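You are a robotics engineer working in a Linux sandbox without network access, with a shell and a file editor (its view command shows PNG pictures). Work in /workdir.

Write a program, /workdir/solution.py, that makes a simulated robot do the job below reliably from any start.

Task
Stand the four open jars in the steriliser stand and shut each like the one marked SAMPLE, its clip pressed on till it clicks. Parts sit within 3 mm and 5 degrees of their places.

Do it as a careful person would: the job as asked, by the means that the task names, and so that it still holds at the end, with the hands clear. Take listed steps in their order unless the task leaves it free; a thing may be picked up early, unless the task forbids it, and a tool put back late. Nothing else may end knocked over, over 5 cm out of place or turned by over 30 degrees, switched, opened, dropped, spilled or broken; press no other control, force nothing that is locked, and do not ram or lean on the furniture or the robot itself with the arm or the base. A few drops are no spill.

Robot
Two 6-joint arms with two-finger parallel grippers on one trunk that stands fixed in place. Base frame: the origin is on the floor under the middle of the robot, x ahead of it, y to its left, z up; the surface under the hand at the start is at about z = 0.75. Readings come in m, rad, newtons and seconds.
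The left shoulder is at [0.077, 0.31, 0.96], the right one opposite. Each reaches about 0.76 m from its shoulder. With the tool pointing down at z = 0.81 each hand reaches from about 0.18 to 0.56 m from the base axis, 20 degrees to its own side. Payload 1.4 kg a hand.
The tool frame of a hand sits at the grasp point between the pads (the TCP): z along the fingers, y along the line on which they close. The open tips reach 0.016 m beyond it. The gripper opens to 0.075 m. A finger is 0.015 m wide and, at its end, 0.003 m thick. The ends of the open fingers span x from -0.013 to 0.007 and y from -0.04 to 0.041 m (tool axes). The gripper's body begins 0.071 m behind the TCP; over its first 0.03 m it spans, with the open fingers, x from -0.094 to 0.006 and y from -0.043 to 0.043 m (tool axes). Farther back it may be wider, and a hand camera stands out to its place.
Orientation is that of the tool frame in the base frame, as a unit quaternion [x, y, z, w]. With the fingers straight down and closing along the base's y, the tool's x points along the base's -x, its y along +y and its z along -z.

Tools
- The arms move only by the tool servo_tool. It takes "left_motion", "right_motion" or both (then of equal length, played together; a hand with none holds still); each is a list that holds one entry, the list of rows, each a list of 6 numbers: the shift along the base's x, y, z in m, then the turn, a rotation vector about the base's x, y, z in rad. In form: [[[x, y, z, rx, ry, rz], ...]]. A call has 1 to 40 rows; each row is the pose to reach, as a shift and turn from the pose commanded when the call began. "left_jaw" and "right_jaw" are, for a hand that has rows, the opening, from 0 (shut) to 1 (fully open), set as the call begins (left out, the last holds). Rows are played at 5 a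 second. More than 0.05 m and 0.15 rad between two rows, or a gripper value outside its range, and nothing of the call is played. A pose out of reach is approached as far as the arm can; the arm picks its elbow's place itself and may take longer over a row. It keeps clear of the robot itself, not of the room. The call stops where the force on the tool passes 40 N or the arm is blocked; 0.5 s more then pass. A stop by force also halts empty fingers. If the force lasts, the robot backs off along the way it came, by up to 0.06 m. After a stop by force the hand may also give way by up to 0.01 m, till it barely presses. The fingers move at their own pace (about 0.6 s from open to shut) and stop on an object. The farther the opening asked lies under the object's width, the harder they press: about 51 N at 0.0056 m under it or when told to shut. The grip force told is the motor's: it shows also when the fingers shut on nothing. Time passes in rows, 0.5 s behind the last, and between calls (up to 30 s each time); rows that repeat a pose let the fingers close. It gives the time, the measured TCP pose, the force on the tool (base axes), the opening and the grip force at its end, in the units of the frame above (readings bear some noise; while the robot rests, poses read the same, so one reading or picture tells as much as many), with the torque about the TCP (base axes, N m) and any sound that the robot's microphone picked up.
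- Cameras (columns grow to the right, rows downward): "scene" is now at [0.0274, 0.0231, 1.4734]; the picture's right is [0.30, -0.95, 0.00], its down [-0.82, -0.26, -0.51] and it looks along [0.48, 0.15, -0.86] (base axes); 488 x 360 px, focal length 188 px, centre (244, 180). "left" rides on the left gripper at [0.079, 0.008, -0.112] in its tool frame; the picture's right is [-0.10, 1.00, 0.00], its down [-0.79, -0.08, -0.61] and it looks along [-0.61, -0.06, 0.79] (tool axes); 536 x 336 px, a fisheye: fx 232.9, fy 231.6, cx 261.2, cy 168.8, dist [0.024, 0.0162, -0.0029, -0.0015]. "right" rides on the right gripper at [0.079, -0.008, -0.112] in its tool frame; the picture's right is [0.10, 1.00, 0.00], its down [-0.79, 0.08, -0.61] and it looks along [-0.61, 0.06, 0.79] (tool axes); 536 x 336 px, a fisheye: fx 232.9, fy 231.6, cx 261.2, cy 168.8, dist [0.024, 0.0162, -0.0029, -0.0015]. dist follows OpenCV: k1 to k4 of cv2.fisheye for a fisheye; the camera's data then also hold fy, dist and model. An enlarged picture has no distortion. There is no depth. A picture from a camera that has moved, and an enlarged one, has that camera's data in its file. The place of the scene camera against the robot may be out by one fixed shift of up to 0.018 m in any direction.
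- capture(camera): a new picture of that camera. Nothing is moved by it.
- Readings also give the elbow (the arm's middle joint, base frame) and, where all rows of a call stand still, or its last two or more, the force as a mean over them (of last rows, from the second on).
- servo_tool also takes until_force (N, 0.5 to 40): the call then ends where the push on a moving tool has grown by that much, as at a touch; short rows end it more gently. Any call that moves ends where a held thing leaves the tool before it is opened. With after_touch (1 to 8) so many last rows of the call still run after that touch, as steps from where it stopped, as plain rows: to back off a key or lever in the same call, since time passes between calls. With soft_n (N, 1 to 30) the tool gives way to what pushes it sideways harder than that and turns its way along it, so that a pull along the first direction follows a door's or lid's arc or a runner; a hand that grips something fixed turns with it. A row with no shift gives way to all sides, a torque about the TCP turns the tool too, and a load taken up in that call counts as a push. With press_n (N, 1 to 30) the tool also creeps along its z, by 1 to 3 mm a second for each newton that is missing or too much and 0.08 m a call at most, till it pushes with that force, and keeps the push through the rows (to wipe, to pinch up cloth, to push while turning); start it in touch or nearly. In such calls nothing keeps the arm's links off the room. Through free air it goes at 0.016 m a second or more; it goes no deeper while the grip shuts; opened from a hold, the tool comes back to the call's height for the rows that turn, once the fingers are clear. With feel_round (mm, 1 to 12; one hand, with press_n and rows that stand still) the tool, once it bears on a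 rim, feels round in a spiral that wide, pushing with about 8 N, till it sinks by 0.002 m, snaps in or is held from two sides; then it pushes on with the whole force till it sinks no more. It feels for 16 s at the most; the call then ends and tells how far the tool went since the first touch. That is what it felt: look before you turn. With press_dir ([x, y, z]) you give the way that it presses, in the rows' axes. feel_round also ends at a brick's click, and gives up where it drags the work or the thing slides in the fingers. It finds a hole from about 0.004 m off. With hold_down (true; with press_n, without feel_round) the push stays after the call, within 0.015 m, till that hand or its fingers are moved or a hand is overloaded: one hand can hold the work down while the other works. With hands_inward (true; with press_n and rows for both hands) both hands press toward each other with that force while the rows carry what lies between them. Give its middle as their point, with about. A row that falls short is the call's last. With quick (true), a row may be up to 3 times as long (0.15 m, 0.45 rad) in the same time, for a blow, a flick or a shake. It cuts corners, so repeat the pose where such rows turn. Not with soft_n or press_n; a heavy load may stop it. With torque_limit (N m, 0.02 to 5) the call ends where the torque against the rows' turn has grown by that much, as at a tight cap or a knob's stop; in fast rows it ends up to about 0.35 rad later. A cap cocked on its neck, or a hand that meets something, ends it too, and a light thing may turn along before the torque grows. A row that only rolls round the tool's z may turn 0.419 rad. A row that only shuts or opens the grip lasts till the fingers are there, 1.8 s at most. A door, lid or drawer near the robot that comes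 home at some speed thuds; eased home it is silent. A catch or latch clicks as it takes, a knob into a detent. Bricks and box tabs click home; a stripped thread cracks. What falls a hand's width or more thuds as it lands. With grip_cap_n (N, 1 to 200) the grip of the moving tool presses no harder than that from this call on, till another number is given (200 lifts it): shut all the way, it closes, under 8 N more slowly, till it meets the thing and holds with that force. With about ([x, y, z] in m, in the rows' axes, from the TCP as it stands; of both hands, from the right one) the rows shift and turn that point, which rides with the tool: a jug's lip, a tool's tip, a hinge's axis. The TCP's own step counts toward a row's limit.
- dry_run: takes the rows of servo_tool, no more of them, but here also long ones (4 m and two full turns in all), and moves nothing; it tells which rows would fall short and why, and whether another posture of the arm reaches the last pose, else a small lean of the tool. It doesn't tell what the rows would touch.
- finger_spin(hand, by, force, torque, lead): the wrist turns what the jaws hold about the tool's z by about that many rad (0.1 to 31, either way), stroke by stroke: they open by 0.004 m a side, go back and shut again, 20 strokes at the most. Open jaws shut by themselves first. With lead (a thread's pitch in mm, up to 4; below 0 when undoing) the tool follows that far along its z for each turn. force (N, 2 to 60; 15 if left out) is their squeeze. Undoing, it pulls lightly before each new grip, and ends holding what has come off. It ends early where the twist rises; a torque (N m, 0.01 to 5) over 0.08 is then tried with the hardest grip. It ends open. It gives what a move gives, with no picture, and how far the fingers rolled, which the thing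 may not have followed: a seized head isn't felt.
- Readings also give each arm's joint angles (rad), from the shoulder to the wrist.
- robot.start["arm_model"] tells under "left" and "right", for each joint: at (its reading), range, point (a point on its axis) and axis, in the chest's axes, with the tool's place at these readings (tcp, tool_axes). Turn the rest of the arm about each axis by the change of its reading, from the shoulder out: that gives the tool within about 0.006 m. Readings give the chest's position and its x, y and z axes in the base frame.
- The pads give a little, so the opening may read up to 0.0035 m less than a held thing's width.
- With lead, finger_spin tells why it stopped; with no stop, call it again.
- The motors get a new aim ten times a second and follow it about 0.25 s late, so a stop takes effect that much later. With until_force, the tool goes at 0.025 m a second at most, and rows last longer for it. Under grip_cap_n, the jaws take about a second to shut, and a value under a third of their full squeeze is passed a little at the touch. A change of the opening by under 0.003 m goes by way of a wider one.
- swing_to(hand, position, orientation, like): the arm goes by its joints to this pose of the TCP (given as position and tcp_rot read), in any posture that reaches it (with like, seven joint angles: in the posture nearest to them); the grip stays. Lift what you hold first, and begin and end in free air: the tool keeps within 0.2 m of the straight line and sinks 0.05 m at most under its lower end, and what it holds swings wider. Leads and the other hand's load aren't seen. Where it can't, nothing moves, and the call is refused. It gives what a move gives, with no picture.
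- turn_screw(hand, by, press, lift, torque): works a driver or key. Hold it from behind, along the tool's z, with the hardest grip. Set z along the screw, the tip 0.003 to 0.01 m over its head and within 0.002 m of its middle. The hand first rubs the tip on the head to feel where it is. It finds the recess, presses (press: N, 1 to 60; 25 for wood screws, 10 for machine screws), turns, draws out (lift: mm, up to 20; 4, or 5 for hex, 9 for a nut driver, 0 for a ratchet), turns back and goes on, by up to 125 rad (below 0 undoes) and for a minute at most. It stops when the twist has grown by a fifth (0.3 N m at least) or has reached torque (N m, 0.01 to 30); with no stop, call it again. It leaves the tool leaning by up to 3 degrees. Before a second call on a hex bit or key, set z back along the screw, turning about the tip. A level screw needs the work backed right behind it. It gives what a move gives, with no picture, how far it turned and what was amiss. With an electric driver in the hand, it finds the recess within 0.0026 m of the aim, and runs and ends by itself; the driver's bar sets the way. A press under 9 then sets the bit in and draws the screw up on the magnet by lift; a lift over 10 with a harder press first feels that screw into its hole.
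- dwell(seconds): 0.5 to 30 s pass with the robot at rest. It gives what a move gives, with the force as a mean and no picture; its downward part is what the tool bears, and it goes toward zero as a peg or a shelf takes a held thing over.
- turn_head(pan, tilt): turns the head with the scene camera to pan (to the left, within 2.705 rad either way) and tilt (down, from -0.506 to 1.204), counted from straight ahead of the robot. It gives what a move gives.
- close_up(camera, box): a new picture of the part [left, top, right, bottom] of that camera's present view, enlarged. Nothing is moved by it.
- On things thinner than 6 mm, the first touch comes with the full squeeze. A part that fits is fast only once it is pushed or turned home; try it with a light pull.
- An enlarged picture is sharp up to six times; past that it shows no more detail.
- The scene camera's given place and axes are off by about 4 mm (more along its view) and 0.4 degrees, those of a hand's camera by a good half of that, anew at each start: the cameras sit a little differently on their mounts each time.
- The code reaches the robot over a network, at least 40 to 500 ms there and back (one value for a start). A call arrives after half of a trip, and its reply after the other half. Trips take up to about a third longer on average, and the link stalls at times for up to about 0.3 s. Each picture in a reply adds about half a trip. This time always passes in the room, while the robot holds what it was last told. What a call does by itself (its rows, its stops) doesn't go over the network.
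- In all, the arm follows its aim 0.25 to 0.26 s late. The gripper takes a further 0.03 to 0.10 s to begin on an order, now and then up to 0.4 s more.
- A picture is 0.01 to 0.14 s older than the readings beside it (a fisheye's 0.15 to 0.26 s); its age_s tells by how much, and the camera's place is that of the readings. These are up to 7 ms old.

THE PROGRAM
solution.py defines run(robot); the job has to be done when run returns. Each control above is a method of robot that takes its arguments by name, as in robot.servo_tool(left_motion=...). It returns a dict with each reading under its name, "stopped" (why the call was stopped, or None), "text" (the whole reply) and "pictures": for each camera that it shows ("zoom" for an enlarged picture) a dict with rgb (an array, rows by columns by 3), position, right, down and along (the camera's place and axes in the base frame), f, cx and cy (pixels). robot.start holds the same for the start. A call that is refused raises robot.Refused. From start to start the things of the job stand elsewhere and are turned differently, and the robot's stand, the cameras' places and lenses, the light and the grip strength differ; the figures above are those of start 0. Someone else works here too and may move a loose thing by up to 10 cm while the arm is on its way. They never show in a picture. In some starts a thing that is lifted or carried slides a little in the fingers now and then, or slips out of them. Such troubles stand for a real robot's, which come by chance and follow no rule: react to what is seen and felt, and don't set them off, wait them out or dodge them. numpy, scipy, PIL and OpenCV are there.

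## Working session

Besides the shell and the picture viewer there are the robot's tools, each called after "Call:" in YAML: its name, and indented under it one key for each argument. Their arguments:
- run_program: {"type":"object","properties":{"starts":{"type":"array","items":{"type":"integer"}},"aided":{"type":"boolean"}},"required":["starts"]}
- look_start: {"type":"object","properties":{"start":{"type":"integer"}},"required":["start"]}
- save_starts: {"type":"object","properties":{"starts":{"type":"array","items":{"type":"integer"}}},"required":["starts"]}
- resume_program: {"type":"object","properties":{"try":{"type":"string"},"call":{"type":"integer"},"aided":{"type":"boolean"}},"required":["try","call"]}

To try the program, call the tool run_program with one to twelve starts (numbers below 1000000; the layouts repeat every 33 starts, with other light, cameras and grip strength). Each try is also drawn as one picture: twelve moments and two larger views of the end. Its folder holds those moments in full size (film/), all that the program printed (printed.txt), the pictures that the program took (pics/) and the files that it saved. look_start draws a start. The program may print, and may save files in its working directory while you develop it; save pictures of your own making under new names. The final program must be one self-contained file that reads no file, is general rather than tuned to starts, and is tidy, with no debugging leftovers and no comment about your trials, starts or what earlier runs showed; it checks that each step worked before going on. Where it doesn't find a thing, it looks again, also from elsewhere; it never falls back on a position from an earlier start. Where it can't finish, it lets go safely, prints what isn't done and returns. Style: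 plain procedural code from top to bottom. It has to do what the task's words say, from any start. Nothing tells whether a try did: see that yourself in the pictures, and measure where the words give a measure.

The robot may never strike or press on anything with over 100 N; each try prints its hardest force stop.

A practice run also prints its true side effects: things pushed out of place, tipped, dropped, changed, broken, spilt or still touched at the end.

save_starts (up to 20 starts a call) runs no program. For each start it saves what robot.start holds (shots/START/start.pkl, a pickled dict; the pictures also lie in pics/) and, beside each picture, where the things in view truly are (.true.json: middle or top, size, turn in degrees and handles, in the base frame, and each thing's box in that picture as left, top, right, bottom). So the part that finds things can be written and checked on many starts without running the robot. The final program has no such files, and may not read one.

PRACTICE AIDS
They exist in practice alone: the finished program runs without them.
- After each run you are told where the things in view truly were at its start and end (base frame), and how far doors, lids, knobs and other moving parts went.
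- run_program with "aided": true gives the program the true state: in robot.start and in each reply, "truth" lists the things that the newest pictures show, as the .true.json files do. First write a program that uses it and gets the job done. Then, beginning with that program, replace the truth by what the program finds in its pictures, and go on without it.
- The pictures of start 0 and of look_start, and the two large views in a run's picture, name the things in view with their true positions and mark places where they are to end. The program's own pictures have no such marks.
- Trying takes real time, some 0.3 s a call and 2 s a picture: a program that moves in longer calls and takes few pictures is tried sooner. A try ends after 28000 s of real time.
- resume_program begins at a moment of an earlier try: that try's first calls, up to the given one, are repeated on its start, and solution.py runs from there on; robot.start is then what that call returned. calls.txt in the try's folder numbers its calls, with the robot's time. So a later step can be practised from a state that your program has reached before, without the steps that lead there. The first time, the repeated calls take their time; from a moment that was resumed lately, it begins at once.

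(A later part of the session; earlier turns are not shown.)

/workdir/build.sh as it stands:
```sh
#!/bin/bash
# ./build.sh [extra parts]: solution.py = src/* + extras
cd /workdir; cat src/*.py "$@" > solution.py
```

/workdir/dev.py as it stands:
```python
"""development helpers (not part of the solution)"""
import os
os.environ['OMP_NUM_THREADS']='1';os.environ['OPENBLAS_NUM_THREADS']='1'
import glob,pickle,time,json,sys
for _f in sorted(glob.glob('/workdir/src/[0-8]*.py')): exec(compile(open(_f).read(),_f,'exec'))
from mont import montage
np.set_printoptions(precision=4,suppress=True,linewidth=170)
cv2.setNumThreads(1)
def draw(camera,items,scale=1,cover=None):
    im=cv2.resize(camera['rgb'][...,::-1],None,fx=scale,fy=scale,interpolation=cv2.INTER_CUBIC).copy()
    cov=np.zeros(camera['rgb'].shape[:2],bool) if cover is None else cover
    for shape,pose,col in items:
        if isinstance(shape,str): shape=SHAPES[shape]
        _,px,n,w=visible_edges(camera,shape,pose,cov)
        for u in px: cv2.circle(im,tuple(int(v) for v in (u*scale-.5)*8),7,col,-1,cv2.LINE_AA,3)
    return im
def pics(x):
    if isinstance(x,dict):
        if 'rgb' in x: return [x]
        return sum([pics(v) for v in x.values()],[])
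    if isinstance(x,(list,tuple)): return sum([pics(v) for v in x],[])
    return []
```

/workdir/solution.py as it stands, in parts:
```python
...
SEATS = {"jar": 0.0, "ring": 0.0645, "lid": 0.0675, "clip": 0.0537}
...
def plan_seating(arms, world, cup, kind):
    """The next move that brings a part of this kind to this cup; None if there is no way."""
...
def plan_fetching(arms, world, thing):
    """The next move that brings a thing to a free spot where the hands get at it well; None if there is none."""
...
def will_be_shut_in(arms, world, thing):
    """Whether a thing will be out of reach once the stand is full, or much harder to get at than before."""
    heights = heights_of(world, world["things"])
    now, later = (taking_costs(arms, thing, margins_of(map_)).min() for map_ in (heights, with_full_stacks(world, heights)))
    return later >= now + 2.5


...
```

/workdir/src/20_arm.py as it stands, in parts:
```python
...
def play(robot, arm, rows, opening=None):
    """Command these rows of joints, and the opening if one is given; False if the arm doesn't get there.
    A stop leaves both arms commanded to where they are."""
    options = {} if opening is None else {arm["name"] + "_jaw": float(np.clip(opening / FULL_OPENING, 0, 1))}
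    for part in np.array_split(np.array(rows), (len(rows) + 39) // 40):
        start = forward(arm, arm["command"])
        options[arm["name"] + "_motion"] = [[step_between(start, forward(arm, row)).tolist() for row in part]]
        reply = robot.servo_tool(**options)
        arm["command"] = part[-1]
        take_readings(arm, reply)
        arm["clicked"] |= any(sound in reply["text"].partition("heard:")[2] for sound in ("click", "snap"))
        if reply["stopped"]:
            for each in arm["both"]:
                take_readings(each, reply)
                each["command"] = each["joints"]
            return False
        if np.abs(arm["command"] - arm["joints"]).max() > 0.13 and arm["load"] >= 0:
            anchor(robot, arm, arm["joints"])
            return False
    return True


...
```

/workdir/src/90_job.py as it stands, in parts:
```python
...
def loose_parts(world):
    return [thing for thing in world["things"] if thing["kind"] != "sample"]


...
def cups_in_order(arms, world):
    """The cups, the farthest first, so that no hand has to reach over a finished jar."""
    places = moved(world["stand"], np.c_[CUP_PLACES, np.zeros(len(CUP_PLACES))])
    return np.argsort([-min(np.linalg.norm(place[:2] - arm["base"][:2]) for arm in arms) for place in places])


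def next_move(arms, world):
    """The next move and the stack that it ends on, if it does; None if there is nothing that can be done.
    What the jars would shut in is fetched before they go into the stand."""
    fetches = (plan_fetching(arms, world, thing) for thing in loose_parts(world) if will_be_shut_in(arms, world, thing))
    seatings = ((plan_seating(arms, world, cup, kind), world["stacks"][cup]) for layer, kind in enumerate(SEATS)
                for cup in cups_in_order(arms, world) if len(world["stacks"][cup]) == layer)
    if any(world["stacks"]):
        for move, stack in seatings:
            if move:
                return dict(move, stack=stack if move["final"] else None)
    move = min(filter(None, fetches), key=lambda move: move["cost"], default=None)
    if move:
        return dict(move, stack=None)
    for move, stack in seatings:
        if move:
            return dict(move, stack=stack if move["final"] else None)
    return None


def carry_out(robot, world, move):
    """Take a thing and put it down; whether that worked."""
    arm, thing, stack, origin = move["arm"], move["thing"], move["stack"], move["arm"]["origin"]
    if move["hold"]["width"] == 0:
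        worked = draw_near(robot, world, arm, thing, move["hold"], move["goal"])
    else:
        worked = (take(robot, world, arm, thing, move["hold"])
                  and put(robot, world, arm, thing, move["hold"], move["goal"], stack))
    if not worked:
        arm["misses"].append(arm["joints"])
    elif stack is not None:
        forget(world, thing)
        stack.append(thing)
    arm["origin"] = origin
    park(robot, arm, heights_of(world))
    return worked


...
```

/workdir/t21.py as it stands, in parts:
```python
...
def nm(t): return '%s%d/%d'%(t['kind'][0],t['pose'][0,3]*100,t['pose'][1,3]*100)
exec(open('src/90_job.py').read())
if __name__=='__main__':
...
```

```bash
cd /workdir && ./build.sh exp/dbg.py && python3 -c "import ast;ast.parse(open('solution.py').read())" && cat rep.py
```

```text
"""rep.py RUN [from_move to_move] : what a logged try did"""
from dev import *
import zlib
def load(d): return pickle.load(open(f'/workdir/runs/{d}/log.pkl','rb'))
def cam_of(L,n,tag='pic'):
    e=[e for e in L if e['tag']==tag and e['n']==n][0];return dict(e['cam'],rgb=cv2.imdecode(e['png'],1)[...,::-1].copy())
def cover_of(f,c): return np.zeros(c['rgb'].shape[:2],bool) if f['cover'] is None else np.unpackbits(np.frombuffer(zlib.decompress(f['cover']),np.uint8))[:c['rgb'].shape[0]*c['rgb'].shape[1]].reshape(c['rgb'].shape[:2]).astype(bool)
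def mm(v): return '('+' '.join('%.1f'%(x*1e3) for x in v[:3])+('|'+' '.join('%.1f'%np.degrees(x) for x in v[3:]) if len(v)>3 else '')+')'
def lean(h): return np.degrees(np.arctan2(h[0,2] if abs(h[1,2])<1e-6 else h[1,2],-h[2,2]))
def show(d,ns,out='pics/m.png',cols=4,scale=.75,plain=False):
    L=load(d);ims=[]
    for n in ns:
        c=cam_of(L,n);im=c['rgb'][...,::-1].copy()
        for f,col in zip([] if plain else [e for e in L if e['tag']=='fit' and e['pic']==n],((255,255,0),(0,255,0),(255,0,255),(0,255,255))):
            im=draw(dict(c,rgb=im[...,::-1],pose=f.get('campose',c['pose'])),[(f['kind'] or f['shape'],f['pose'],col)],cover=cover_of(f,c))
        ims.append(im[::-1,::-1].copy())
    montage(ims,out,cols,scale,[str(n) for n in ns])
def report(d,a=0,b=99,plays=False):
    L=load(d);k=-1;line='';quiet=False;last=None
    for e in L:
        t=e['tag']
        if t=='move': k+=1
        if not a<=max(k,0)<=b: continue
        if t=='move': print('\n#%d n%d t%d %s %s %d° %s->%s %s cost %.1f cpu %.0f'%(k,e['n'],e['t'],e['kind'],e['arm'],lean(e['hold']),(e['pose'][:3,3]*1e3).round(),(e['goal'][:3,3]*1e3).round(),'SEAT' if e['final'] else 'rest',e['cost'],e['cpu']))
        elif t=='in' and e['f']=='search': quiet=True
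        elif t=='out' and e['f']=='search': quiet=False
        elif t=='fit' and e['by']!='sight_stand' and not quiet and (e['pic'],e['by'])!=last: last=e['pic'],e['by'];print('  fit%d %s %s %.2f %s'%(e['pic'],e['by'],e['kind'],e['support'],mm(step_between(e['guess'],e['pose']))))
        elif t=='creep': tg=e['target'];line='  creep '+mm(e['start'][:3])
        elif t=='play' and e['by']=='creep': line+=' '+mm(step_between(e['tip'],tg)[:3])
        elif t=='play' and (plays or e['by']=='press_home'): print('  play',e['n'],e['by'],e['rows'],mm(e['tip'][:3,3]),(e['lag']*1e3).round(),'w%.1f'%(e['opening']*1e3),e['load'])
        elif t=='crept': print(line,'rot',np.degrees(e['miss'][3:]).round(1))
        elif t=='call' and (e['stopped'] or e['snd']): print('  !!',e['n'],e['stopped'],e['snd'])
        elif t=='out': print('  ',e['f'],e['r'])
        elif t=='took': print('  took',e['ok'],'%.1f'%(e['opening']*1e3))
        elif t=='put': print('  put',e['ok'],mm(e['pose'][:3,3]),mm(e['off']) if 'off' in e else '')
        elif t=='holes': print('  holes',e['pic'],e['step'] if e['step'] is None else mm(e['step']))
def brief(d):
    L=load(d);out=[];k=-1
    for e in L:
        t=e['tag']
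        if t=='move': k+=1;out.append('%d %s%s%d%s'%(k,e['kind'][0].upper(),e['arm'][0],round(lean(e['hold'])),'' if e['final'] else '~'))
        elif t=='call' and (e['stopped'] or (e['snd'] and e['snd']!=['heard: snap'])):
            w='[%d %s %s]'%(e['n'],(e['stopped'] or '')[:70],' '.join(e['snd']))
            if out: out[-1]+=w
            else: out.append(w)
        elif out and t=='out' and (e['f'] in('square_up','search','anchor','draw_near') or e['f']=='lower' and not e['r']): out[-1]+=' '+{'square_up':'SQ','search':'SEARCH','anchor':'ANCH','lower':'re','draw_near':'DRAW'}[e['f']]
        elif t=='took' and not e['ok']: out[-1]+=' NOTAKE'
        elif t=='put': out[-1]+=(' %.1f'%(np.linalg.norm(e['off'][:2])*1e3) if np.linalg.norm(e['off'])<.02 else '')+('' if e['ok'] else ' NOPUT')
    arms,world=pickle.loads([e for e in L if e['tag']=='state'][-1]['state'])
    print(d,'t%d'%L[-1]['t'],[len(s) for s in world['stacks']],'loose',[t['kind'] for t in world['things'] if t['kind']!='sample'],'|','|'.join(o for o in out if len(sys.argv)>3 or any(w in o for w in('NO','[','re re','SQ SQ','SEARCH','ANCH'))or '.' in o and float(o.split()[-1])>2.2)[:700],'moves',k+1)
if sys.argv[1:2]==['b']:
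    for d in sorted(glob.glob('/workdir/runs/%s*'%sys.argv[2])):
        try: brief(os.path.basename(d))
        except Exception as x: print(d,repr(x))
elif __name__=='__main__': report(sys.argv[1],*map(int,sys.argv[2:]))
```

```bash
cd /workdir && cat src/65_survey.py
```

```text
# ---------------------------------------------------------------- finding things

SURVEY_FOCAL = 800
WORK_MIDDLE = np.array([0.43, 0.1, BOARD])
BOARD_HALF = (0.165, 0.43)
RACK_TOP = BOARD + 0.014
# The ways a thing can rest: its turn from upright, the height of its landmark, and the yaws that differ.
EVERY_YAW = np.radians(np.arange(0, 360, 15))
RESTS = {
    "sample": [(0, 0.113, EVERY_YAW[:12])],
    "clip": [(0, 0.036, EVERY_YAW[:12]), (np.pi / 2, 0.008, EVERY_YAW), (np.pi, 0.006, EVERY_YAW[:12])],
    "ring": [(0, 0.0015, EVERY_YAW)],
    "lid": [(0, 0.008, [0]), (0.42, 0.014, [0, np.pi])],
    "jar": [(0, 0.036, [0]), (np.radians(88), 0.028, EVERY_YAW)],
}
# The landmark is the middle of a thing's coloured patch: its height in the thing, and the patch's radii.
LANDMARKS = {"sample": (0.0897, 0, 0.008), "clip": (0.036, 0, 0.008), "ring": (0.0015, 0.022, 0.029),
             "lid": (0.008, 0, 0.024), "jar": (0.036, 0, 0.028)}
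LEAST_COLOUR = {"sample": 0.12, "clip": 0.04, "ring": 0.12, "lid": 0.3, "jar": 0.12}
LEAST_SUPPORT = {"sample": 0.38, "clip": 0.5, "ring": 0.62, "lid": 0.35, "jar": 0.48}


def overview(robot, scene):
    """One sharp picture of the whole work area, put together from six enlarged ones."""
    size = np.array(scene["rgb"].shape[1::-1])
    half = size / 2 * scene["f"] / SURVEY_FOCAL
    middle = project(scene, WORK_MIDDLE)
    tiles = [close_up(robot, "scene", scene, scene["pose"], middle + half * [i, j] * 0.98, half)
             for i in (-2, 0, 2) for j in (-1, 1)]
    return stitched(tiles)


def stitched(tiles):
    """One camera from enlarged pictures that share a pose and a focal length."""
    size = np.array(tiles[0]["rgb"].shape[1::-1])
    centres = np.array([tile["centre"] / tile["f"] * SURVEY_FOCAL for tile in tiles])
    centre = centres.max(axis=0)
    width, height = np.ceil(centre - centres.min(axis=0) + size).astype(int)
    pixels = np.dstack(np.meshgrid(np.arange(width), np.arange(height))) + 0.5
    total, weights = np.zeros((height, width, 3)), np.zeros((height, width, 1))
    for tile in tiles:
        inside = (pixels - centre) / SURVEY_FOCAL * tile["f"] + tile["centre"]
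        weight = np.maximum(np.minimum(inside, size - inside).min(axis=2, keepdims=True), 1e-3)
        total += sample(tile["rgb"], inside) * weight
        weights += weight
    return {"pose": tiles[0]["pose"], "f": SURVEY_FOCAL, "centre": centre, "rgb": (total / weights).astype(np.float32)}


def from_above(camera, image, height):
    """An image of the camera, laid out like the height map on the level at this height."""
    return sample(image.astype(np.float32), project(camera, level_grid(MAP_X, MAP_Y, height)))


def colour_masks(camera, cast):
    red, yellow = np.moveaxis(tints(camera) - cast, 2, 0)
    grey = np.log(cv2.GaussianBlur(camera["rgb"].astype(np.float32).mean(axis=2), (0, 0), 1) + 25)
    mottled = (np.hypot(*np.gradient(grey)) > 0.04) & (red > 0.1)
    knob = (red < -0.07) & (yellow < -0.17) & (red + yellow < -0.34)
    return {"sample": knob, "clip": knob, "ring": (red > 0.5) & (yellow > 0.3),
            "lid": (red < -0.04) & (np.abs(yellow - 0.09) < 0.13), "jar": (red > 0.4) | mottled}


def box_corners(half_x, half_y, low, high):
    return np.array([(x, y, z) for x in (-half_x, half_x) for y in (-half_y, half_y) for z in (low, high)])


ROBOT_SLAB = box_corners(0.17, 0.46, 0, 0.866)


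def find_board(camera, stand):
    """The pose of the board's top: the rectangle that is least yellow against the table round it."""
    yellow, best = from_above(camera, tints(camera)[..., 1], BOARD), (-np.inf, None)
    offsets = level_grid(np.arange(-100, 101) * CELL, np.arange(-230, 231) * CELL, 0.0)
    for yaw in np.radians(np.arange(-4, 4.1, 0.5)):
        outside = (np.abs(moved(turn("z", -yaw), offsets)[..., :2]) - BOARD_HALF).max(axis=-1)
        scores = cv2.filter2D(yellow, -1, np.clip(outside / CELL, -1, 1) * (np.abs(outside) < 0.012))
        scores[np.abs(MAP_X - stand[0, 3]) > 0.15] = scores[:, np.abs(MAP_Y - stand[1, 3]) > 0.2] = -np.inf
        i, j = np.unravel_index(np.argmax(scores), scores.shape)
        best = max(best, (scores[i, j], shift(MAP_X[i], MAP_Y[j], BOARD) @ turn("z", yaw)), key=lambda pair: pair[0])
    return best[1]


def silhouettes(camera, clouds):
    """The pixels that the hulls of these clouds of points hide."""
    cover = np.zeros(camera["rgb"].shape[:2], np.uint8)
    for points in clouds:
        cv2.fillConvexPoly(cover, cv2.convexHull(np.clip(project(camera, points), -9e3, 9e3).astype(np.int32)), 1)
    return cv2.dilate(cover, np.ones((5, 5))) > 0


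def points_of(thing):
    return moved(thing["pose"], SHAPES[thing["kind"]][:, :3])


def landmark(thing):
    return moved(thing["pose"], [[0, 0, LANDMARKS[thing["kind"]][0]]])[0]


def is_among(thing, others, distance):
    return any(np.linalg.norm(landmark(thing) - landmark(other)) < distance
               for other in others if other["kind"] == thing["kind"])


def in_front(camera, clouds, point):
    """The clouds of points that stand nearer to the camera than this point."""
    foot = camera["pose"][:2, 3]
    return [cloud for cloud in clouds if np.linalg.norm(cloud[:, :2].mean(axis=0) - foot) < np.linalg.norm(point[:2] - foot)]


def patches(camera, mask, kind):
    """The pixels at which a mask looks most like the coloured patch of this kind, best first."""
    _, inner, outer = LANDMARKS[kind]
    level = BOARD + RESTS[kind][-1][1]
    away = np.hypot(*np.mgrid[-15:16, -15:16]) * CELL
    kernel = ((away >= inner) & (away <= outer)).astype(np.float32)
    scores = cv2.filter2D(from_above(camera, np.pad(mask[1:-1, 1:-1], 1), level), -1, kernel / kernel.sum())
    scores = cv2.GaussianBlur(scores, (0, 0), 0.6 * (outer - inner) / CELL / 2)
    scores[(MAP_X < 0.17) | (MAP_X > 0.765)] = scores[:, np.abs(MAP_Y - WORK_MIDDLE[1]) > 0.6] = 0
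    cells = np.argwhere((scores == widened(scores, 0.024)) & (scores > LEAST_COLOUR[kind]))
    cells = cells[np.argsort(-scores[tuple(cells.T)])][:9]
    return project(camera, np.c_[MAP_X[cells[:, 0]], MAP_Y[cells[:, 1]], np.full(len(cells), level)])


def refit(camera, thing, reach, cover, tilt=0.1):
    """The thing as the picture shows it, looked for within about this reach of where it is thought to be."""
    pose, support = fit_shape(camera, SHAPES[thing["kind"]], thing["pose"], shift(*landmark(thing)),
                              [reach, reach, reach * 0.7, tilt, tilt, 0.1], cover)
    return dict(thing, pose=pose, support=support)


def floor_under(camera, pixel, height, ground):
    """The level of the ground on which a landmark of this height rests, if the pixel shows it."""
    levels = np.arange(0.86, TABLE - 0.002, -0.001)
    places = on_level(camera, np.tile(pixel, (len(levels), 1)), levels[:, None] + height)
    return levels[np.argmax(height_at(ground, places) >= levels - 0.0005)]


def slid(camera, thing, lift):
    """The thing moved along its line of sight till it is this much higher."""
    ray = camera["pose"][:3, 3] - landmark(thing)
    return dict(thing, pose=shift(*ray / ray[2] * lift) @ thing["pose"])


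def recognise(camera, kind, pixel, grounds, cover):
    """The thing of this kind that best explains the picture round a coloured patch, on any of the grounds."""
    fits = []
    for tilt, height, yaws in RESTS[kind]:
        for floor in {floor_under(camera, pixel, height, ground) for ground in grounds}:
            place = on_level(camera, pixel[None], floor + height)[0]
            steps = np.linspace(-0.024, 0.024, 9) if len(yaws) == 1 else (-0.012, 0, 0.012)
            poses = [shift(*place + [x, y, 0]) @ turn("z", yaw) @ turn("y", tilt) @ shift(z=-LANDMARKS[kind][0])
                     for yaw in yaws for x, y in (product(steps, steps) if kind == "jar" else [(0, 0)])]
            poses.sort(key=lambda pose: -edge_support(camera, SHAPES[kind], pose, cover, slack=2.5))
            fits += [refit(camera, {"kind": kind, "pose": pose}, 0.004, cover) for pose in poses[:3]]
    thing = max(fits, key=lambda thing: thing["support"])
    return slid(camera, thing, max(sunk_by(thing, grounds[0], 0.03), 0))


def rough_stand(camera):
    """A first guess at the stand's pose, from where the picture shows a regular grid of holes."""
    spots = find_holes(camera, shift(*WORK_MIDDLE[:2], PLATE), 0.33)
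    if len(spots) < 30:
        return None
    distances, neighbours = cKDTree(spots).query(spots, 3)
    regular = (np.abs(distances[:, 1:] / HOLE_PITCH - 1) < 0.15).all(axis=1)
    if regular.sum() < 15:
        return None
    links = (spots[neighbours[regular, 1]] - spots[regular]) @ [1, 1j]
    return shift(*WORK_MIDDLE[:2] + np.median(spots[regular], axis=0), PLATE) @ turn("z", np.angle((links**4).sum()) / 4)


def level(pose, height):
    """The pose set upright at this height."""
    return shift(*pose[:2, 3], height) @ turn("z", np.arctan2(pose[1, 0], pose[0, 0]))


def first_look(robot):
    """The scene camera, the stand and the board, placed so that they agree; None if the stand doesn't show."""
    for pan in (0.0, 0.3, -0.3):
        robot.turn_head(pan=pan, tilt=1.03)
        scene = camera_of(robot.capture(camera="scene")["pictures"]["scene"])
        view = overview(robot, scene)
        stand = rough_stand(view)
        seen = None if stand is None else sight_stand(scene_view(robot, scene, stand[:3, 3], 1100), stand)
        if seen is not None:
            stand = level(scene["pose"] @ np.linalg.inv(seen), PLATE)
            scene["pose"] = view["pose"] = stand @ seen
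            return {"scene": scene, "cast": colour_cast(view, stand), "stand": stand, "board": find_board(view, stand),
                    "fixtures": {}, "things": [], "stacks": [[] for _ in CUP_PLACES], "disproved": [],
                    "lost": WORK_MIDDLE, "unfound": 0}
    return None


def ground_of(world, blocks=()):
    """The height map of the table, the board and the stand's plate, with these blocks on them."""
    heights = np.full((len(MAP_X), len(MAP_Y)), TABLE, np.float32)
    for block in (moved(world["board"], box_corners(*BOARD_HALF, 0, 0)), moved(world["stand"], PLATE_SHAPE[:, :3]), *blocks):
        add_block(heights, block)
    return heights


def sunk_by(thing, ground, limit):
    """How far a thing would have to rise to rest on the ground; 0 if that is beyond the limit either way."""
    points = points_of(thing)
    depth = (-height_at(widened(-ground, 0.004), points) - points[:, 2]).max()
    return depth if abs(depth) < limit else 0.0


def heights_of(world, without=()):
    """The height map of everything that is known, but for these things."""
    blocks = [ROBOT_SLAB, *world["fixtures"].values()]
    for quarter in range(4):
        corner = world["stand"] @ turn("z", quarter * np.pi / 2)
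        blocks += [moved(corner @ shift(*CUP_PLACES[0]), SHAPES["cup"][:, :3]),
                   moved(corner @ shift(x=0.103), box_corners(0.003, 0.023, 0, 0.04))]
    blocks += [points_of(thing) for thing in sum(world["stacks"], world["things"])
               if not any(thing is other for other in without)]
    return ground_of(world, blocks)


def grounds_of(world):
    """The height maps of what a loose thing may lie on: without the cups and their stacks, and with them."""
    return ground_of(world, world["fixtures"].values()), heights_of(world, world["things"])


def wanted(world, kind):
    """How many things of this kind are still to be found; one that the fingers missed twice doesn't count."""
    known = sum(thing["kind"] == kind and thing["missed"] < 2 for thing in sum(world["stacks"], world["things"]))
    return max((1 if kind == "sample" else len(CUP_PLACES)) - known, 0)


def note_fixtures(world, camera):
    """Take the block under the sample and the rack under a row of rings into the height map."""
    fixtures = world["fixtures"]
    for thing in world["things"]:
        if thing["kind"] == "sample":
            fixtures["block"] = moved(shift(*thing["pose"][:2, 3]), box_corners(0.042, 0.042, BOARD, 0.786))
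    rings = [thing for thing in world["things"] if thing["kind"] == "ring"]
    if len(rings) > 2 and "rack" not in fixtures:
        racked = [slid(camera, ring, RACK_TOP - ring["pose"][2, 3]) for ring in rings]
        places = moved(np.linalg.inv(world["board"]), [landmark(ring) for ring in racked])
        in_row = np.abs(places[:, 1] - np.median(places[:, 1])) < 0.012
        if in_row.sum() > 2:
            fixtures["rack"] = moved(world["board"] @ shift(y=np.median(places[:, 1])),
                                     box_corners(BOARD_HALF[0], 0.018, 0, RACK_TOP - BOARD))
            for index in np.flatnonzero(in_row):
                rings[index]["pose"] = racked[index]["pose"]


def find_things(world, camera, cast, hidden=()):
    """Add to the world the things that it lacks and the picture shows, but for what has been disproved."""
    masks = colour_masks(camera, cast)
    for kind in RESTS:
        if wanted(world, kind) > 0:
            known, fixtures = [*map(points_of, sum(world["stacks"], world["things"]))], world["fixtures"].values()
            mask = masks[kind] & ~silhouettes(camera, [*hidden, *known, *(fixtures if kind == "jar" else [])])
            grounds, found = grounds_of(world), []
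            for pixel in patches(camera, mask, kind):
                cover = silhouettes(camera, [*hidden, *in_front(camera, known, on_level(camera, pixel[None], BOARD)[0])])
                found.append(recognise(camera, kind, pixel, grounds, cover))
            found.sort(key=lambda thing: -thing["support"] - 0.2 * mask[silhouettes(camera, [points_of(thing)])].mean())
            for thing in found:
                new = not (is_among(thing, world["things"], 0.025) or is_among(thing, world["disproved"], 0.012))
                if wanted(world, kind) > 0 and thing["support"] > LEAST_SUPPORT[kind] and new:
                    world["things"].append(dict(thing, missed=0, doubtful=thing["support"] < LEAST_SUPPORT[kind] + 0.1))
            note_fixtures(world, camera)
```

```bash
cd /workdir && cat src/40_shapes.py src/60_calibration.py
```

```text
# ---------------------------------------------------------------- shapes and their edges

def unit(vectors):
    return vectors / np.maximum(np.linalg.norm(vectors, axis=-1, keepdims=True), 1e-12)


def edge(start, end, normals, seen, hidden):
    """Points along an edge, each with its direction, the normals of the two faces that meet there,
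    and its weight when neither, one or both of these faces are turned to the camera."""
    count = max(1, round(np.linalg.norm(end - start) / 0.003))
    return [np.r_[start + (end - start) * (k + 0.5) / count, unit(end - start), *normals, hidden, 1, seen]
            for k in range(count)]


def turned_shape(profile, hidden=0.0, at=(0, 0), facets=48):
    """The edges of a solid of revolution; its profile runs anticlockwise in (radius, height), in mm."""
    profile = np.array(profile) / 1000
    normals = unit(np.roll(profile, -1, axis=0) - profile)[:, ::-1] * [1, -1]
    step, rows = 2 * np.pi / facets, []

    def around(vector, angle):
        return np.array([vector[0] * np.cos(angle), vector[0] * np.sin(angle), vector[1]])

    for k, corner in enumerate(profile):
        following = profile[(k + 1) % len(profile)]
        for angle in np.arange(facets) * step:
            if corner[0] > 0:
                rows.append(np.r_[around(corner, angle), around((1, 0), angle + np.pi / 2),
                                  around(normals[k - 1], angle), around(normals[k], angle), hidden, 1, 1])
            if corner[0] > 0 and abs(normals[k][0]) > 0.5:
                rows += edge(around(corner, angle), around(following, angle),
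                             [around(normals[k], angle + way * step / 2) for way in (-1, 1)], 0, 0)
    return np.array(rows) + np.r_[at, np.zeros(13)]


def bar_shape(profile, width):
    """The edges of a bar along x; its profile runs anticlockwise in (y, z), in mm."""
    profile = np.c_[np.zeros(len(profile)), profile] / 1000
    normals = np.cross(unit(np.roll(profile, -1, axis=0) - profile), [1, 0, 0])
    half, rows = np.array([width / 2000, 0, 0]), []
    for k, corner in enumerate(profile):
        rows += edge(corner - half, corner + half, [normals[k - 1], normals[k]], 1, 0)
        for end in (half, -half):
            rows += edge(corner + end, profile[(k + 1) % len(profile)] + end, [normals[k], unit(end)], 1, 0)
    return np.array(rows)


def raised(shape, height):
    return shape + np.r_[0, 0, height, np.zeros(12)]


def mirrored(half):
    return half + [(-y, z) for y, z in half[::-1]]


def outline_shape(corners):
    """The edges along a chain of corners, in mm, that show from every side."""
    corners = np.array(corners) / 1000
    return np.array([row for pair in zip(corners, corners[1:]) for row in edge(*pair, np.zeros((2, 3)), 1, 1)])


# Each part has its origin in the middle of its underside. A ring's tab points along x, a clip spans along y.
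SHAPES = {
    "jar": np.r_[turned_shape([(0, 4), (24.5, 4), (24.5, 56), (18.3, 62), (18.3, 66.5), (0, 66.5)]),
                 turned_shape([(0, 0), (25, 0), (27, 2), (27, 58.5), (29, 58.5), (29, 64.5), (21.5, 64.5),
                               (21.5, 72.5), (20, 74), (18.5, 74), (0, 66)])],
    "ring": np.r_[turned_shape([(22.5, 0), (29, 0), (29, 3), (22.5, 3)]),
                  outline_shape([(29, -4.5, 3), (37, -4.5, 3), (37, 4.5, 3), (29, 4.5, 3)])],
    "lid": np.r_[turned_shape([(0, 0), (29, 0), (29, 13), (27, 15), (0, 15)]),
                 turned_shape([(0, 0), (23.7, 0), (22.5, 9), (0, 9)])],
    "clip": np.r_[bar_shape(mirrored([(30, 28.7), (29.9, 4.7), (33.7, 0), (34.8, 1), (31.5, 5.3), (31.7, 30)]), 16),
                  bar_shape(mirrored([(8.7, 30.2), (8.7, 41.3)]), 15.2)],
    "cup": turned_shape([(31, 0), (33.5, 0), (33.5, 22), (31, 22)]),
}
# The parts of a shut jar in their order, with the height of each over the jar's underside.
SEATS = {"jar": 0.0, "ring": 0.0645, "lid": 0.0675, "clip": 0.0537}
SHAPES["sample"] = np.concatenate([raised(SHAPES[kind], seat) for kind, seat in SEATS.items()])


def visible_edges(camera, shape, pose, cover):
    """The edge points of a shape that the picture should show: places, pixels, normals and weights."""
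    sight = moved(np.linalg.inv(pose), [camera["pose"][:3, 3]]) - shape[:, :3]
    facing = ((shape[:, 6:9] * sight).sum(1) > 0).astype(int) + ((shape[:, 9:12] * sight).sum(1) > 0)
    weights = shape[np.arange(len(shape)), 12 + facing]
    points = moved(pose, shape[:, :3])
    pixels = project(camera, points)
    along = project(camera, moved(pose, shape[:, :3] + shape[:, 3:6] * 1e-4)) - pixels
    shown = (weights > 0) & (pixels > 2).all(1) & (pixels < np.array(cover.shape[::-1]) - 2).all(1)
    shown[shown] = ~cover[tuple(pixels[shown, ::-1].astype(int).T)]
    return points[shown], pixels[shown], unit(along[shown, ::-1] * [1, -1]), weights[shown]


def edges_across(camera, pixels, normals, reach):
    """The strength and exact offset of the picture's edges on a line across each edge point."""
    if "log" not in camera:
        camera["log"] = cv2.GaussianBlur(np.log(camera["rgb"].astype(np.float32) + 25), (0, 0), 0.7)
    offsets = np.arange(-reach - 2, reach + 3)
    lines = pixels[:, None] + normals[:, None] * offsets[:, None]
    aside = normals[:, None, ::-1] * [1, -1]
    colours = np.mean([sample(camera["log"], lines + aside * k) for k in (-2.4, -1.2, 0, 1.2, 2.4)], axis=0)
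    slope = np.linalg.norm(colours[:, 2:] - colours[:, :-2], axis=-1)
    before, here, after = slope[:, :-2], slope[:, 1:-1], slope[:, 2:]
    peak = (here > before) & (here >= after)
    exact = offsets[2:-2] + peak * 0.5 * (after - before) / np.maximum(2 * here - before - after, 1e-6)
    return peak * here**2 / (here**2 + 0.08**2), exact


def edge_support(camera, shape, pose, cover, slack=1.2):
    """The share of a shape's edges that the picture confirms at this pose."""
    _, pixels, normals, weights = visible_edges(camera, shape, pose, cover)
    if len(pixels) < 12:
        return 0.0
    strength, exact = edges_across(camera, pixels, normals, int(3 * slack))
    return np.average((strength * np.exp(-0.5 * (exact / slack)**2)).max(1), weights=weights)


def align(camera, shape, guess, frame, spread, cover, centre, scatter, count):
    """Pull the edges of a shape onto those of the picture from many starting points round a centre.
    Poses count in units of the spread, from the guess, in the frame's axes. Gives the best few."""
    def pose_at(values):
        return frame @ as_pose(values * spread) @ np.linalg.inv(frame) @ guess

    points, pixels, normals, weights = visible_edges(camera, shape, pose_at(centre), cover)
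    if len(pixels) < 12:
        return []
    nudges = pose_at(centre + np.eye(6) * 1e-3) @ np.linalg.inv(pose_at(centre))
    slopes = ((project(camera, moved(nudges, points)) - pixels) * normals).sum(-1).T * 1e3
    reach = int(np.clip(2.5 * scatter * np.linalg.norm(slopes, axis=1).max(), 6, 60))
    strength, exact = edges_across(camera, pixels, normals, reach)
    strongest = np.argsort(-strength, axis=1)[:, :max(4, reach // 2)]
    strength, exact = (np.take_along_axis(table, strongest, 1) for table in (strength, exact))
    gaps = exact[:, None, :] - np.arange(-reach, reach + 1)[:, None]
    squares = (slopes[:, :, None] * slopes[:, None, :]).reshape(-1, 36)
    steps = np.random.default_rng(0).normal(0, scatter, (count, 6))
    steps[0], rows = 0, np.arange(len(pixels))
    for slack in (5, 3, 2, 1.2) if count > 1 else (2, 1.2):
        pull = strength[:, None, :] * np.exp(-0.5 * (gaps / slack)**2)
        match, nearest = pull.max(2), np.take_along_axis(exact, pull.argmax(2), 1)
        for _ in range(4):
            columns = np.clip(np.rint(steps @ slopes.T) + reach, 0, 2 * reach).astype(int)
            trust = match[rows, columns] * weights * 0.15 / slack**2
            steps = np.linalg.solve((trust @ squares).reshape(-1, 6, 6) + np.eye(6),
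                                    ((trust * nearest[rows, columns]) @ slopes - centre)[..., None])[..., 0]
    merit = match[rows, columns] @ weights / weights.sum() - 0.005 * ((centre + steps)**2).sum(1)
    best = []
    for step in steps[np.argsort(-merit)]:
        if len(best) < 4 and all(np.abs(slopes @ (step - other)).mean() > 1.5 for other in best):
            best.append(step)
    return [(centre + step, pose_at(centre + step)) for step in best]


def fit_shape(camera, shape, guess, frame, spread, cover=None):
    """The pose near the guess at which a shape's edges match the picture best, and how well they do.
    The spread tells how far the guess may be off, as a shift and a turn in the frame's axes."""
    cover = np.zeros(camera["rgb"].shape[:2], bool) if cover is None else cover
    problem = (camera, shape, guess, frame, np.array(spread), cover)
    results = [(-1.0, guess, 0.0)]
    for values, pose in align(*problem, np.zeros(6), 1.0, 120):
        for scatter, count in ((0.25, 20), (0.0, 1)):
            values, pose = (align(*problem, values, scatter, count) or [(values, pose)])[0]
        support = edge_support(camera, shape, pose, cover)
        results.append((support - 0.005 * values @ values, pose, support))
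    return max(results, key=lambda result: result[0])[1:]


# ---------------------------------------------------------------- calibration on the stand

HOLE_PITCH = 0.01194
CUP_PLACES = [(x, y) for x in (0.048, -0.048) for y in (0.048, -0.048)]
PLATE_SHAPE = turned_shape([(0, -3), (108, -3), (108, 0), (0, 0)], facets=96)
STAND_SHAPE = np.concatenate([PLATE_SHAPE] + [SHAPES["cup"] + np.r_[place, np.zeros(13)] for place in CUP_PLACES])
FINGERTIP_OUTLINE = np.array([(6, 7.5, -10), (6, 5.8, 0), (6, 3, 15), (6, 0, 15), (-4.5, 0, 15), (-13, 0, 6),
                              (-19, 0, -2), (-25.5, 0, -12)])


def find_holes(camera, stand, reach):
    """The places of small round dark spots at the level of the stand's plate, in the stand's frame."""
    fine = 0.0005
    axis = np.arange(-reach, reach, fine)
    grey = camera["rgb"].astype(np.float32).mean(axis=2)
    top = cv2.GaussianBlur(sample(grey, project(camera, moved(stand, level_grid(axis, axis, 0.0)))), (0, 0), 1)
    ground = cv2.morphologyEx(top, cv2.MORPH_CLOSE, cv2.getStructuringElement(cv2.MORPH_ELLIPSE, (17, 17)))
    dark = 1 - top / (ground + 1)
    _, labels, boxes, _ = cv2.connectedComponentsWithStats((dark > 0.25).astype(np.uint8))
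    spots = []
    for label, (left, up, width, height, area) in enumerate(boxes):
        if 20 < area < 130 and area > 0.62 * width * height and max(width, height) < 1.45 * min(width, height):
            window = np.s_[up:up + height, left:left + width]
            weights = (labels[window] == label) * np.clip(dark[window] - 0.25, 0, 0.2)
            spots.append((np.mgrid[window] * weights).sum(axis=(1, 2)) / weights.sum())
    return np.reshape(spots, (-1, 2)) * fine - reach


def number_holes(spots):
    """Grid numbers for the spots, counted from one in their midst, and which spots lie on the grid."""
    distances, neighbours = cKDTree(spots).query(spots, 5)
    regular = (np.abs(distances[:, 1:] / HOLE_PITCH - 1) < 0.25).all(axis=1)
    if regular.sum() < 4:
        return spots, np.zeros(len(spots), bool)
    away = np.linalg.norm(spots - np.median(spots[regular], axis=0), axis=1)
    first = np.argmin(np.where(regular, away, np.inf))
    links = (spots[neighbours[first, 1:]] - spots[first]) @ [1, 1j]
    numbers = (spots - spots[first]) @ [1, 1j] / (links**4).mean()**0.25
    numbers, away = np.c_[numbers.real, numbers.imag], np.linalg.norm(spots - spots[first], axis=1)
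    for radius, slack in ((0.022, 0.3), (0.035, 0.2), (0.05, 0.15), (0.08, 0.12), (0.2, 0.1), (0.2, 0.06)):
        good = (away < radius) & (np.abs(numbers - np.rint(numbers)).max(axis=1) < slack)
        mapping = cv2.findHomography(spots[good], np.rint(numbers[good]))[0] if good.sum() > 4 else None
        if mapping is None:
            return spots, np.zeros(len(spots), bool)
        numbers = cv2.perspectiveTransform(spots[None], mapping)[0]
    return np.rint(numbers), good


def sight_stand(camera, stand):
    """The camera's pose in the stand's frame, from the holes and the cups; None if they don't show."""
    spots = find_holes(camera, stand, 0.15)
    numbers, good = number_holes(spots) if len(spots) >= 30 else (spots, np.zeros(0, bool))
    if good.sum() < 30:
        return None
    pixels = project(camera, moved(stand, np.c_[spots[good], np.zeros(good.sum())]))
    numbers = numbers[good] + np.rint((spots[good] / HOLE_PITCH - numbers[good]).mean(axis=0))
    holes, rough = np.c_[numbers * HOLE_PITCH, np.zeros(len(numbers))], np.linalg.inv(stand) @ camera["pose"]
    solution = least_squares(lambda step: (project(dict(camera, pose=as_pose(step) @ rough), holes) - pixels).ravel(),
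                             np.zeros(6), loss="cauchy", f_scale=0.2, x_scale=0.01)
    seen, cover = dict(camera, pose=as_pose(solution.x) @ rough), np.zeros(camera["rgb"].shape[:2], bool)
    middles = [shift(i * HOLE_PITCH, j * HOLE_PITCH) for i in range(-5, 6) for j in range(-5, 6)]
    supports = [edge_support(seen, STAND_SHAPE, middle, cover, slack=1.5) for middle in middles]
    return np.linalg.inv(middles[np.argmax(supports)]) @ seen["pose"] if max(supports) > 0.4 else None


def stand_by_holes(camera, stand):
    """The stand's pose as a few of its holes show it, if that is within half their pitch; else None."""
    spots = find_holes(camera, stand, 0.105)
    if len(spots) < 8:
        return None
    phase = np.angle(np.exp(2j * np.pi * spots / HOLE_PITCH).mean(axis=0)) / (2 * np.pi)
    holes = np.c_[np.rint(spots / HOLE_PITCH - phase) * HOLE_PITCH, np.zeros(len(spots))]
    pixels = project(camera, moved(stand, np.c_[spots, np.zeros(len(spots))]))
    spread = np.array([0.01, 0.01, 0.006, 0.007, 0.007, 0.007])

    def errors(values):
        return np.r_[(project(camera, moved(stand @ as_pose(values * spread), holes)) - pixels).ravel() / 0.3, values]

    solution = least_squares(errors, np.r_[phase * HOLE_PITCH, np.zeros(4)] / spread, loss="cauchy")
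    matched = np.abs(solution.fun[:-6]).reshape(-1, 2).max(axis=1) < 3
    step = solution.x * spread
    step[:2] -= np.rint(step[:2] / HOLE_PITCH) * HOLE_PITCH
    return stand @ as_pose(step) if matched.sum() >= max(8, 0.6 * len(spots)) else None


def tints(camera):
    """How much redder than green and how much greener than blue each pixel is."""
    logs = np.log(cv2.GaussianBlur(camera["rgb"].astype(np.float32), (0, 0), 1) + 12)
    return logs[..., :2] - logs[..., 1:]


def colour_cast(camera, stand):
    """The tints that a camera gives to the stand's grey steel."""
    line = np.linspace(-0.1, 0.1, 100)
    steel = project(camera, moved(stand, np.r_[np.outer(line, [1, 0, 0]), np.outer(line, [0, 1, 0])]))
    return np.median(sample(tints(camera), steel[None])[0], axis=0)


def viewpoints(arm, point):
    """Joints from which the hand camera sees a point well, each unlike those before it."""
    way = point - arm["base"]
    facing = shift(*arm["base"][:2]) @ turn("z", np.arctan2(way[1], way[0]))
    poses = np.array([facing @ shift(out, aside, z) @ turn("z", heading) @ turn("y", -lean) @ DOWN
                      for out in np.arange(0.22, 0.66, 0.04) for aside in (-0.1, 0, 0.1) for z in (0.93, 0.99)
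                      for heading in (-0.7, -0.35, 0, 0.35, 0.7) for lean in (-0.3, 0, 0.3, 0.55, 0.75)])
    joints, cameras = joints_for(arm, poses), poses @ arm["mount"]
    sight = point - cameras[:, :3, 3]
    local = np.einsum("nij,ni->nj", cameras[:, :3, :3], unit(sight))
    good = ((room_in_joints(joints) > 0.15) & (unit(sight)[:, 2] < -0.55) & (np.linalg.norm(sight, axis=1) < 0.42)
            & (np.abs(local[:, 0]) < 0.25) & (local[:, 1] < -0.1) & (local[:, 1] > -0.45) & (poses[:, 0, 3] > 0.27))
    if not good.any():
        return []
    joints = joints[good]
    chosen = [joints[np.argmin(np.linalg.norm(joints - np.median(joints, axis=0), axis=1))]]
    for _ in range(9):
        chosen.append(joints[np.argmax(cKDTree(chosen).query(joints)[0])])
    return chosen


def fit_arm(arm, stand, views, mount):
    """Set the arm's joint offsets, origin and camera mount so that they explain its views of the stand."""
    spread = np.array([8, 5, 5, 35, 35, 35, 18, 15, 3, 0.4, 0.4, 0.4, 4, 4, 4]) / 1000

    def errors(values):
        arm["offsets"], arm["origin"], step = np.split(values * spread, [6, 9])
        arm["mount"] = as_pose(step) @ mount
        misses = [step_between(stand, tool_pose(arm, joints) @ arm["mount"] @ np.linalg.inv(seen))
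                  for joints, seen in views]
        return np.r_[(np.array(misses) / [6e-4, 6e-4, 8e-4, 2e-3, 2e-3, 2e-3]).ravel(), values]

    errors(least_squares(errors, np.zeros(15), loss="soft_l1", f_scale=3).x)


def mount_by_fingertips(robot, arm):
    """The hand camera's pose in the tool frame, from where it sees the open fingers; None if it doesn't."""
    camera = dict(hand_view(robot, arm, tool_pose(arm)[:3, 3], 0.058), pose=arm["mount"])
    outline = FINGERTIP_OUTLINE + [0, arm["opening"] * 500, 0]
    shape = np.r_[outline_shape(outline), outline_shape(outline * [1, -1, 1])]
    fingers, support = fit_shape(camera, shape, np.eye(4), np.eye(4), [0.003, 0.003, 0.004, 0, 0, 0])
    return np.linalg.inv(fingers) @ arm["mount"] if support > 0.65 else None


def calibrate(robot, arm, stand, heights):
    """Find where the arm truly stands against its readings; False if it cannot see enough for that."""
    mount, views = None, []
    for joints in viewpoints(arm, stand[:3, 3]):
        travel(robot, arm, joints, heights, opening=FULL_OPENING)
        if mount is None:
            mount = mount_by_fingertips(robot, arm)
        camera = hand_view(robot, arm, stand[:3, 3], 0.125)
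        seen = sight_stand(camera, stand)
        if seen is not None:
            views.append((arm["joints"], seen))
            arm["cast"] = colour_cast(dict(camera, pose=stand @ seen), stand)
        if views and mount is not None:
            fit_arm(arm, stand, views, mount)
            if len(views) >= 5:
                break
    return mount is not None and len(views) >= 3
```

```bash
cd /workdir && python3 - <<'EOF'
import re
p='src/90_job.py';s=open(p).read()
a=s.index('def next_move(');b=s.index('def carry_out(')
s=s[:a]+'''def next_seating(arms, world):
    """The next move toward a seat in the lowest layer that can be worked on, with the stack that it may end on."""
    for (layer, kind), cup in product(enumerate(SEATS), cups_in_order(arms, world)):
        stack = world["stacks"][cup]
        move = plan_seating(arms, world, cup, kind) if len(stack) == layer else None
        if move:
            return dict(move, stack=stack if move["final"] else None)
    return None


def next_fetch(arms, world):
    """The easiest move that fetches something from behind the stand."""
    moves = [plan_fetching(arms, world, thing) for thing in loose_parts(world) if will_be_shut_in(arms, world, thing)]
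    return min((dict(move, stack=None) for move in moves if move), key=lambda move: move["cost"], default=None)


def next_move(arms, world):
    """The next move, or None. What the jars would shut in is fetched before they go into the stand."""
    if any(world["stacks"]):
        return next_seating(arms, world) or next_fetch(arms, world)
    return next_fetch(arms, world) or next_seating(arms, world)


'''+s[b:]
open(p,'w').write(s)
p='src/20_arm.py';s=open(p).read()
s=s.replace('''        reply = robot.servo_tool(**options)
''','''        try:
            reply = robot.servo_tool(**options)
        except robot.Refused:
            return False
''')
open(p,'w').write(s)
EOF
./build.sh exp/dbg.py && python3 -c "import ast;ast.parse(open('solution.py').read())" && timeout 300 python3 t21.py 0
```

```text
0 18 c58/7:L130f2(16)>c29/-16 l52/-12:R10(4)>l36/-1 c59/0:L35(6) c29/-16:R52(6)   27s
```

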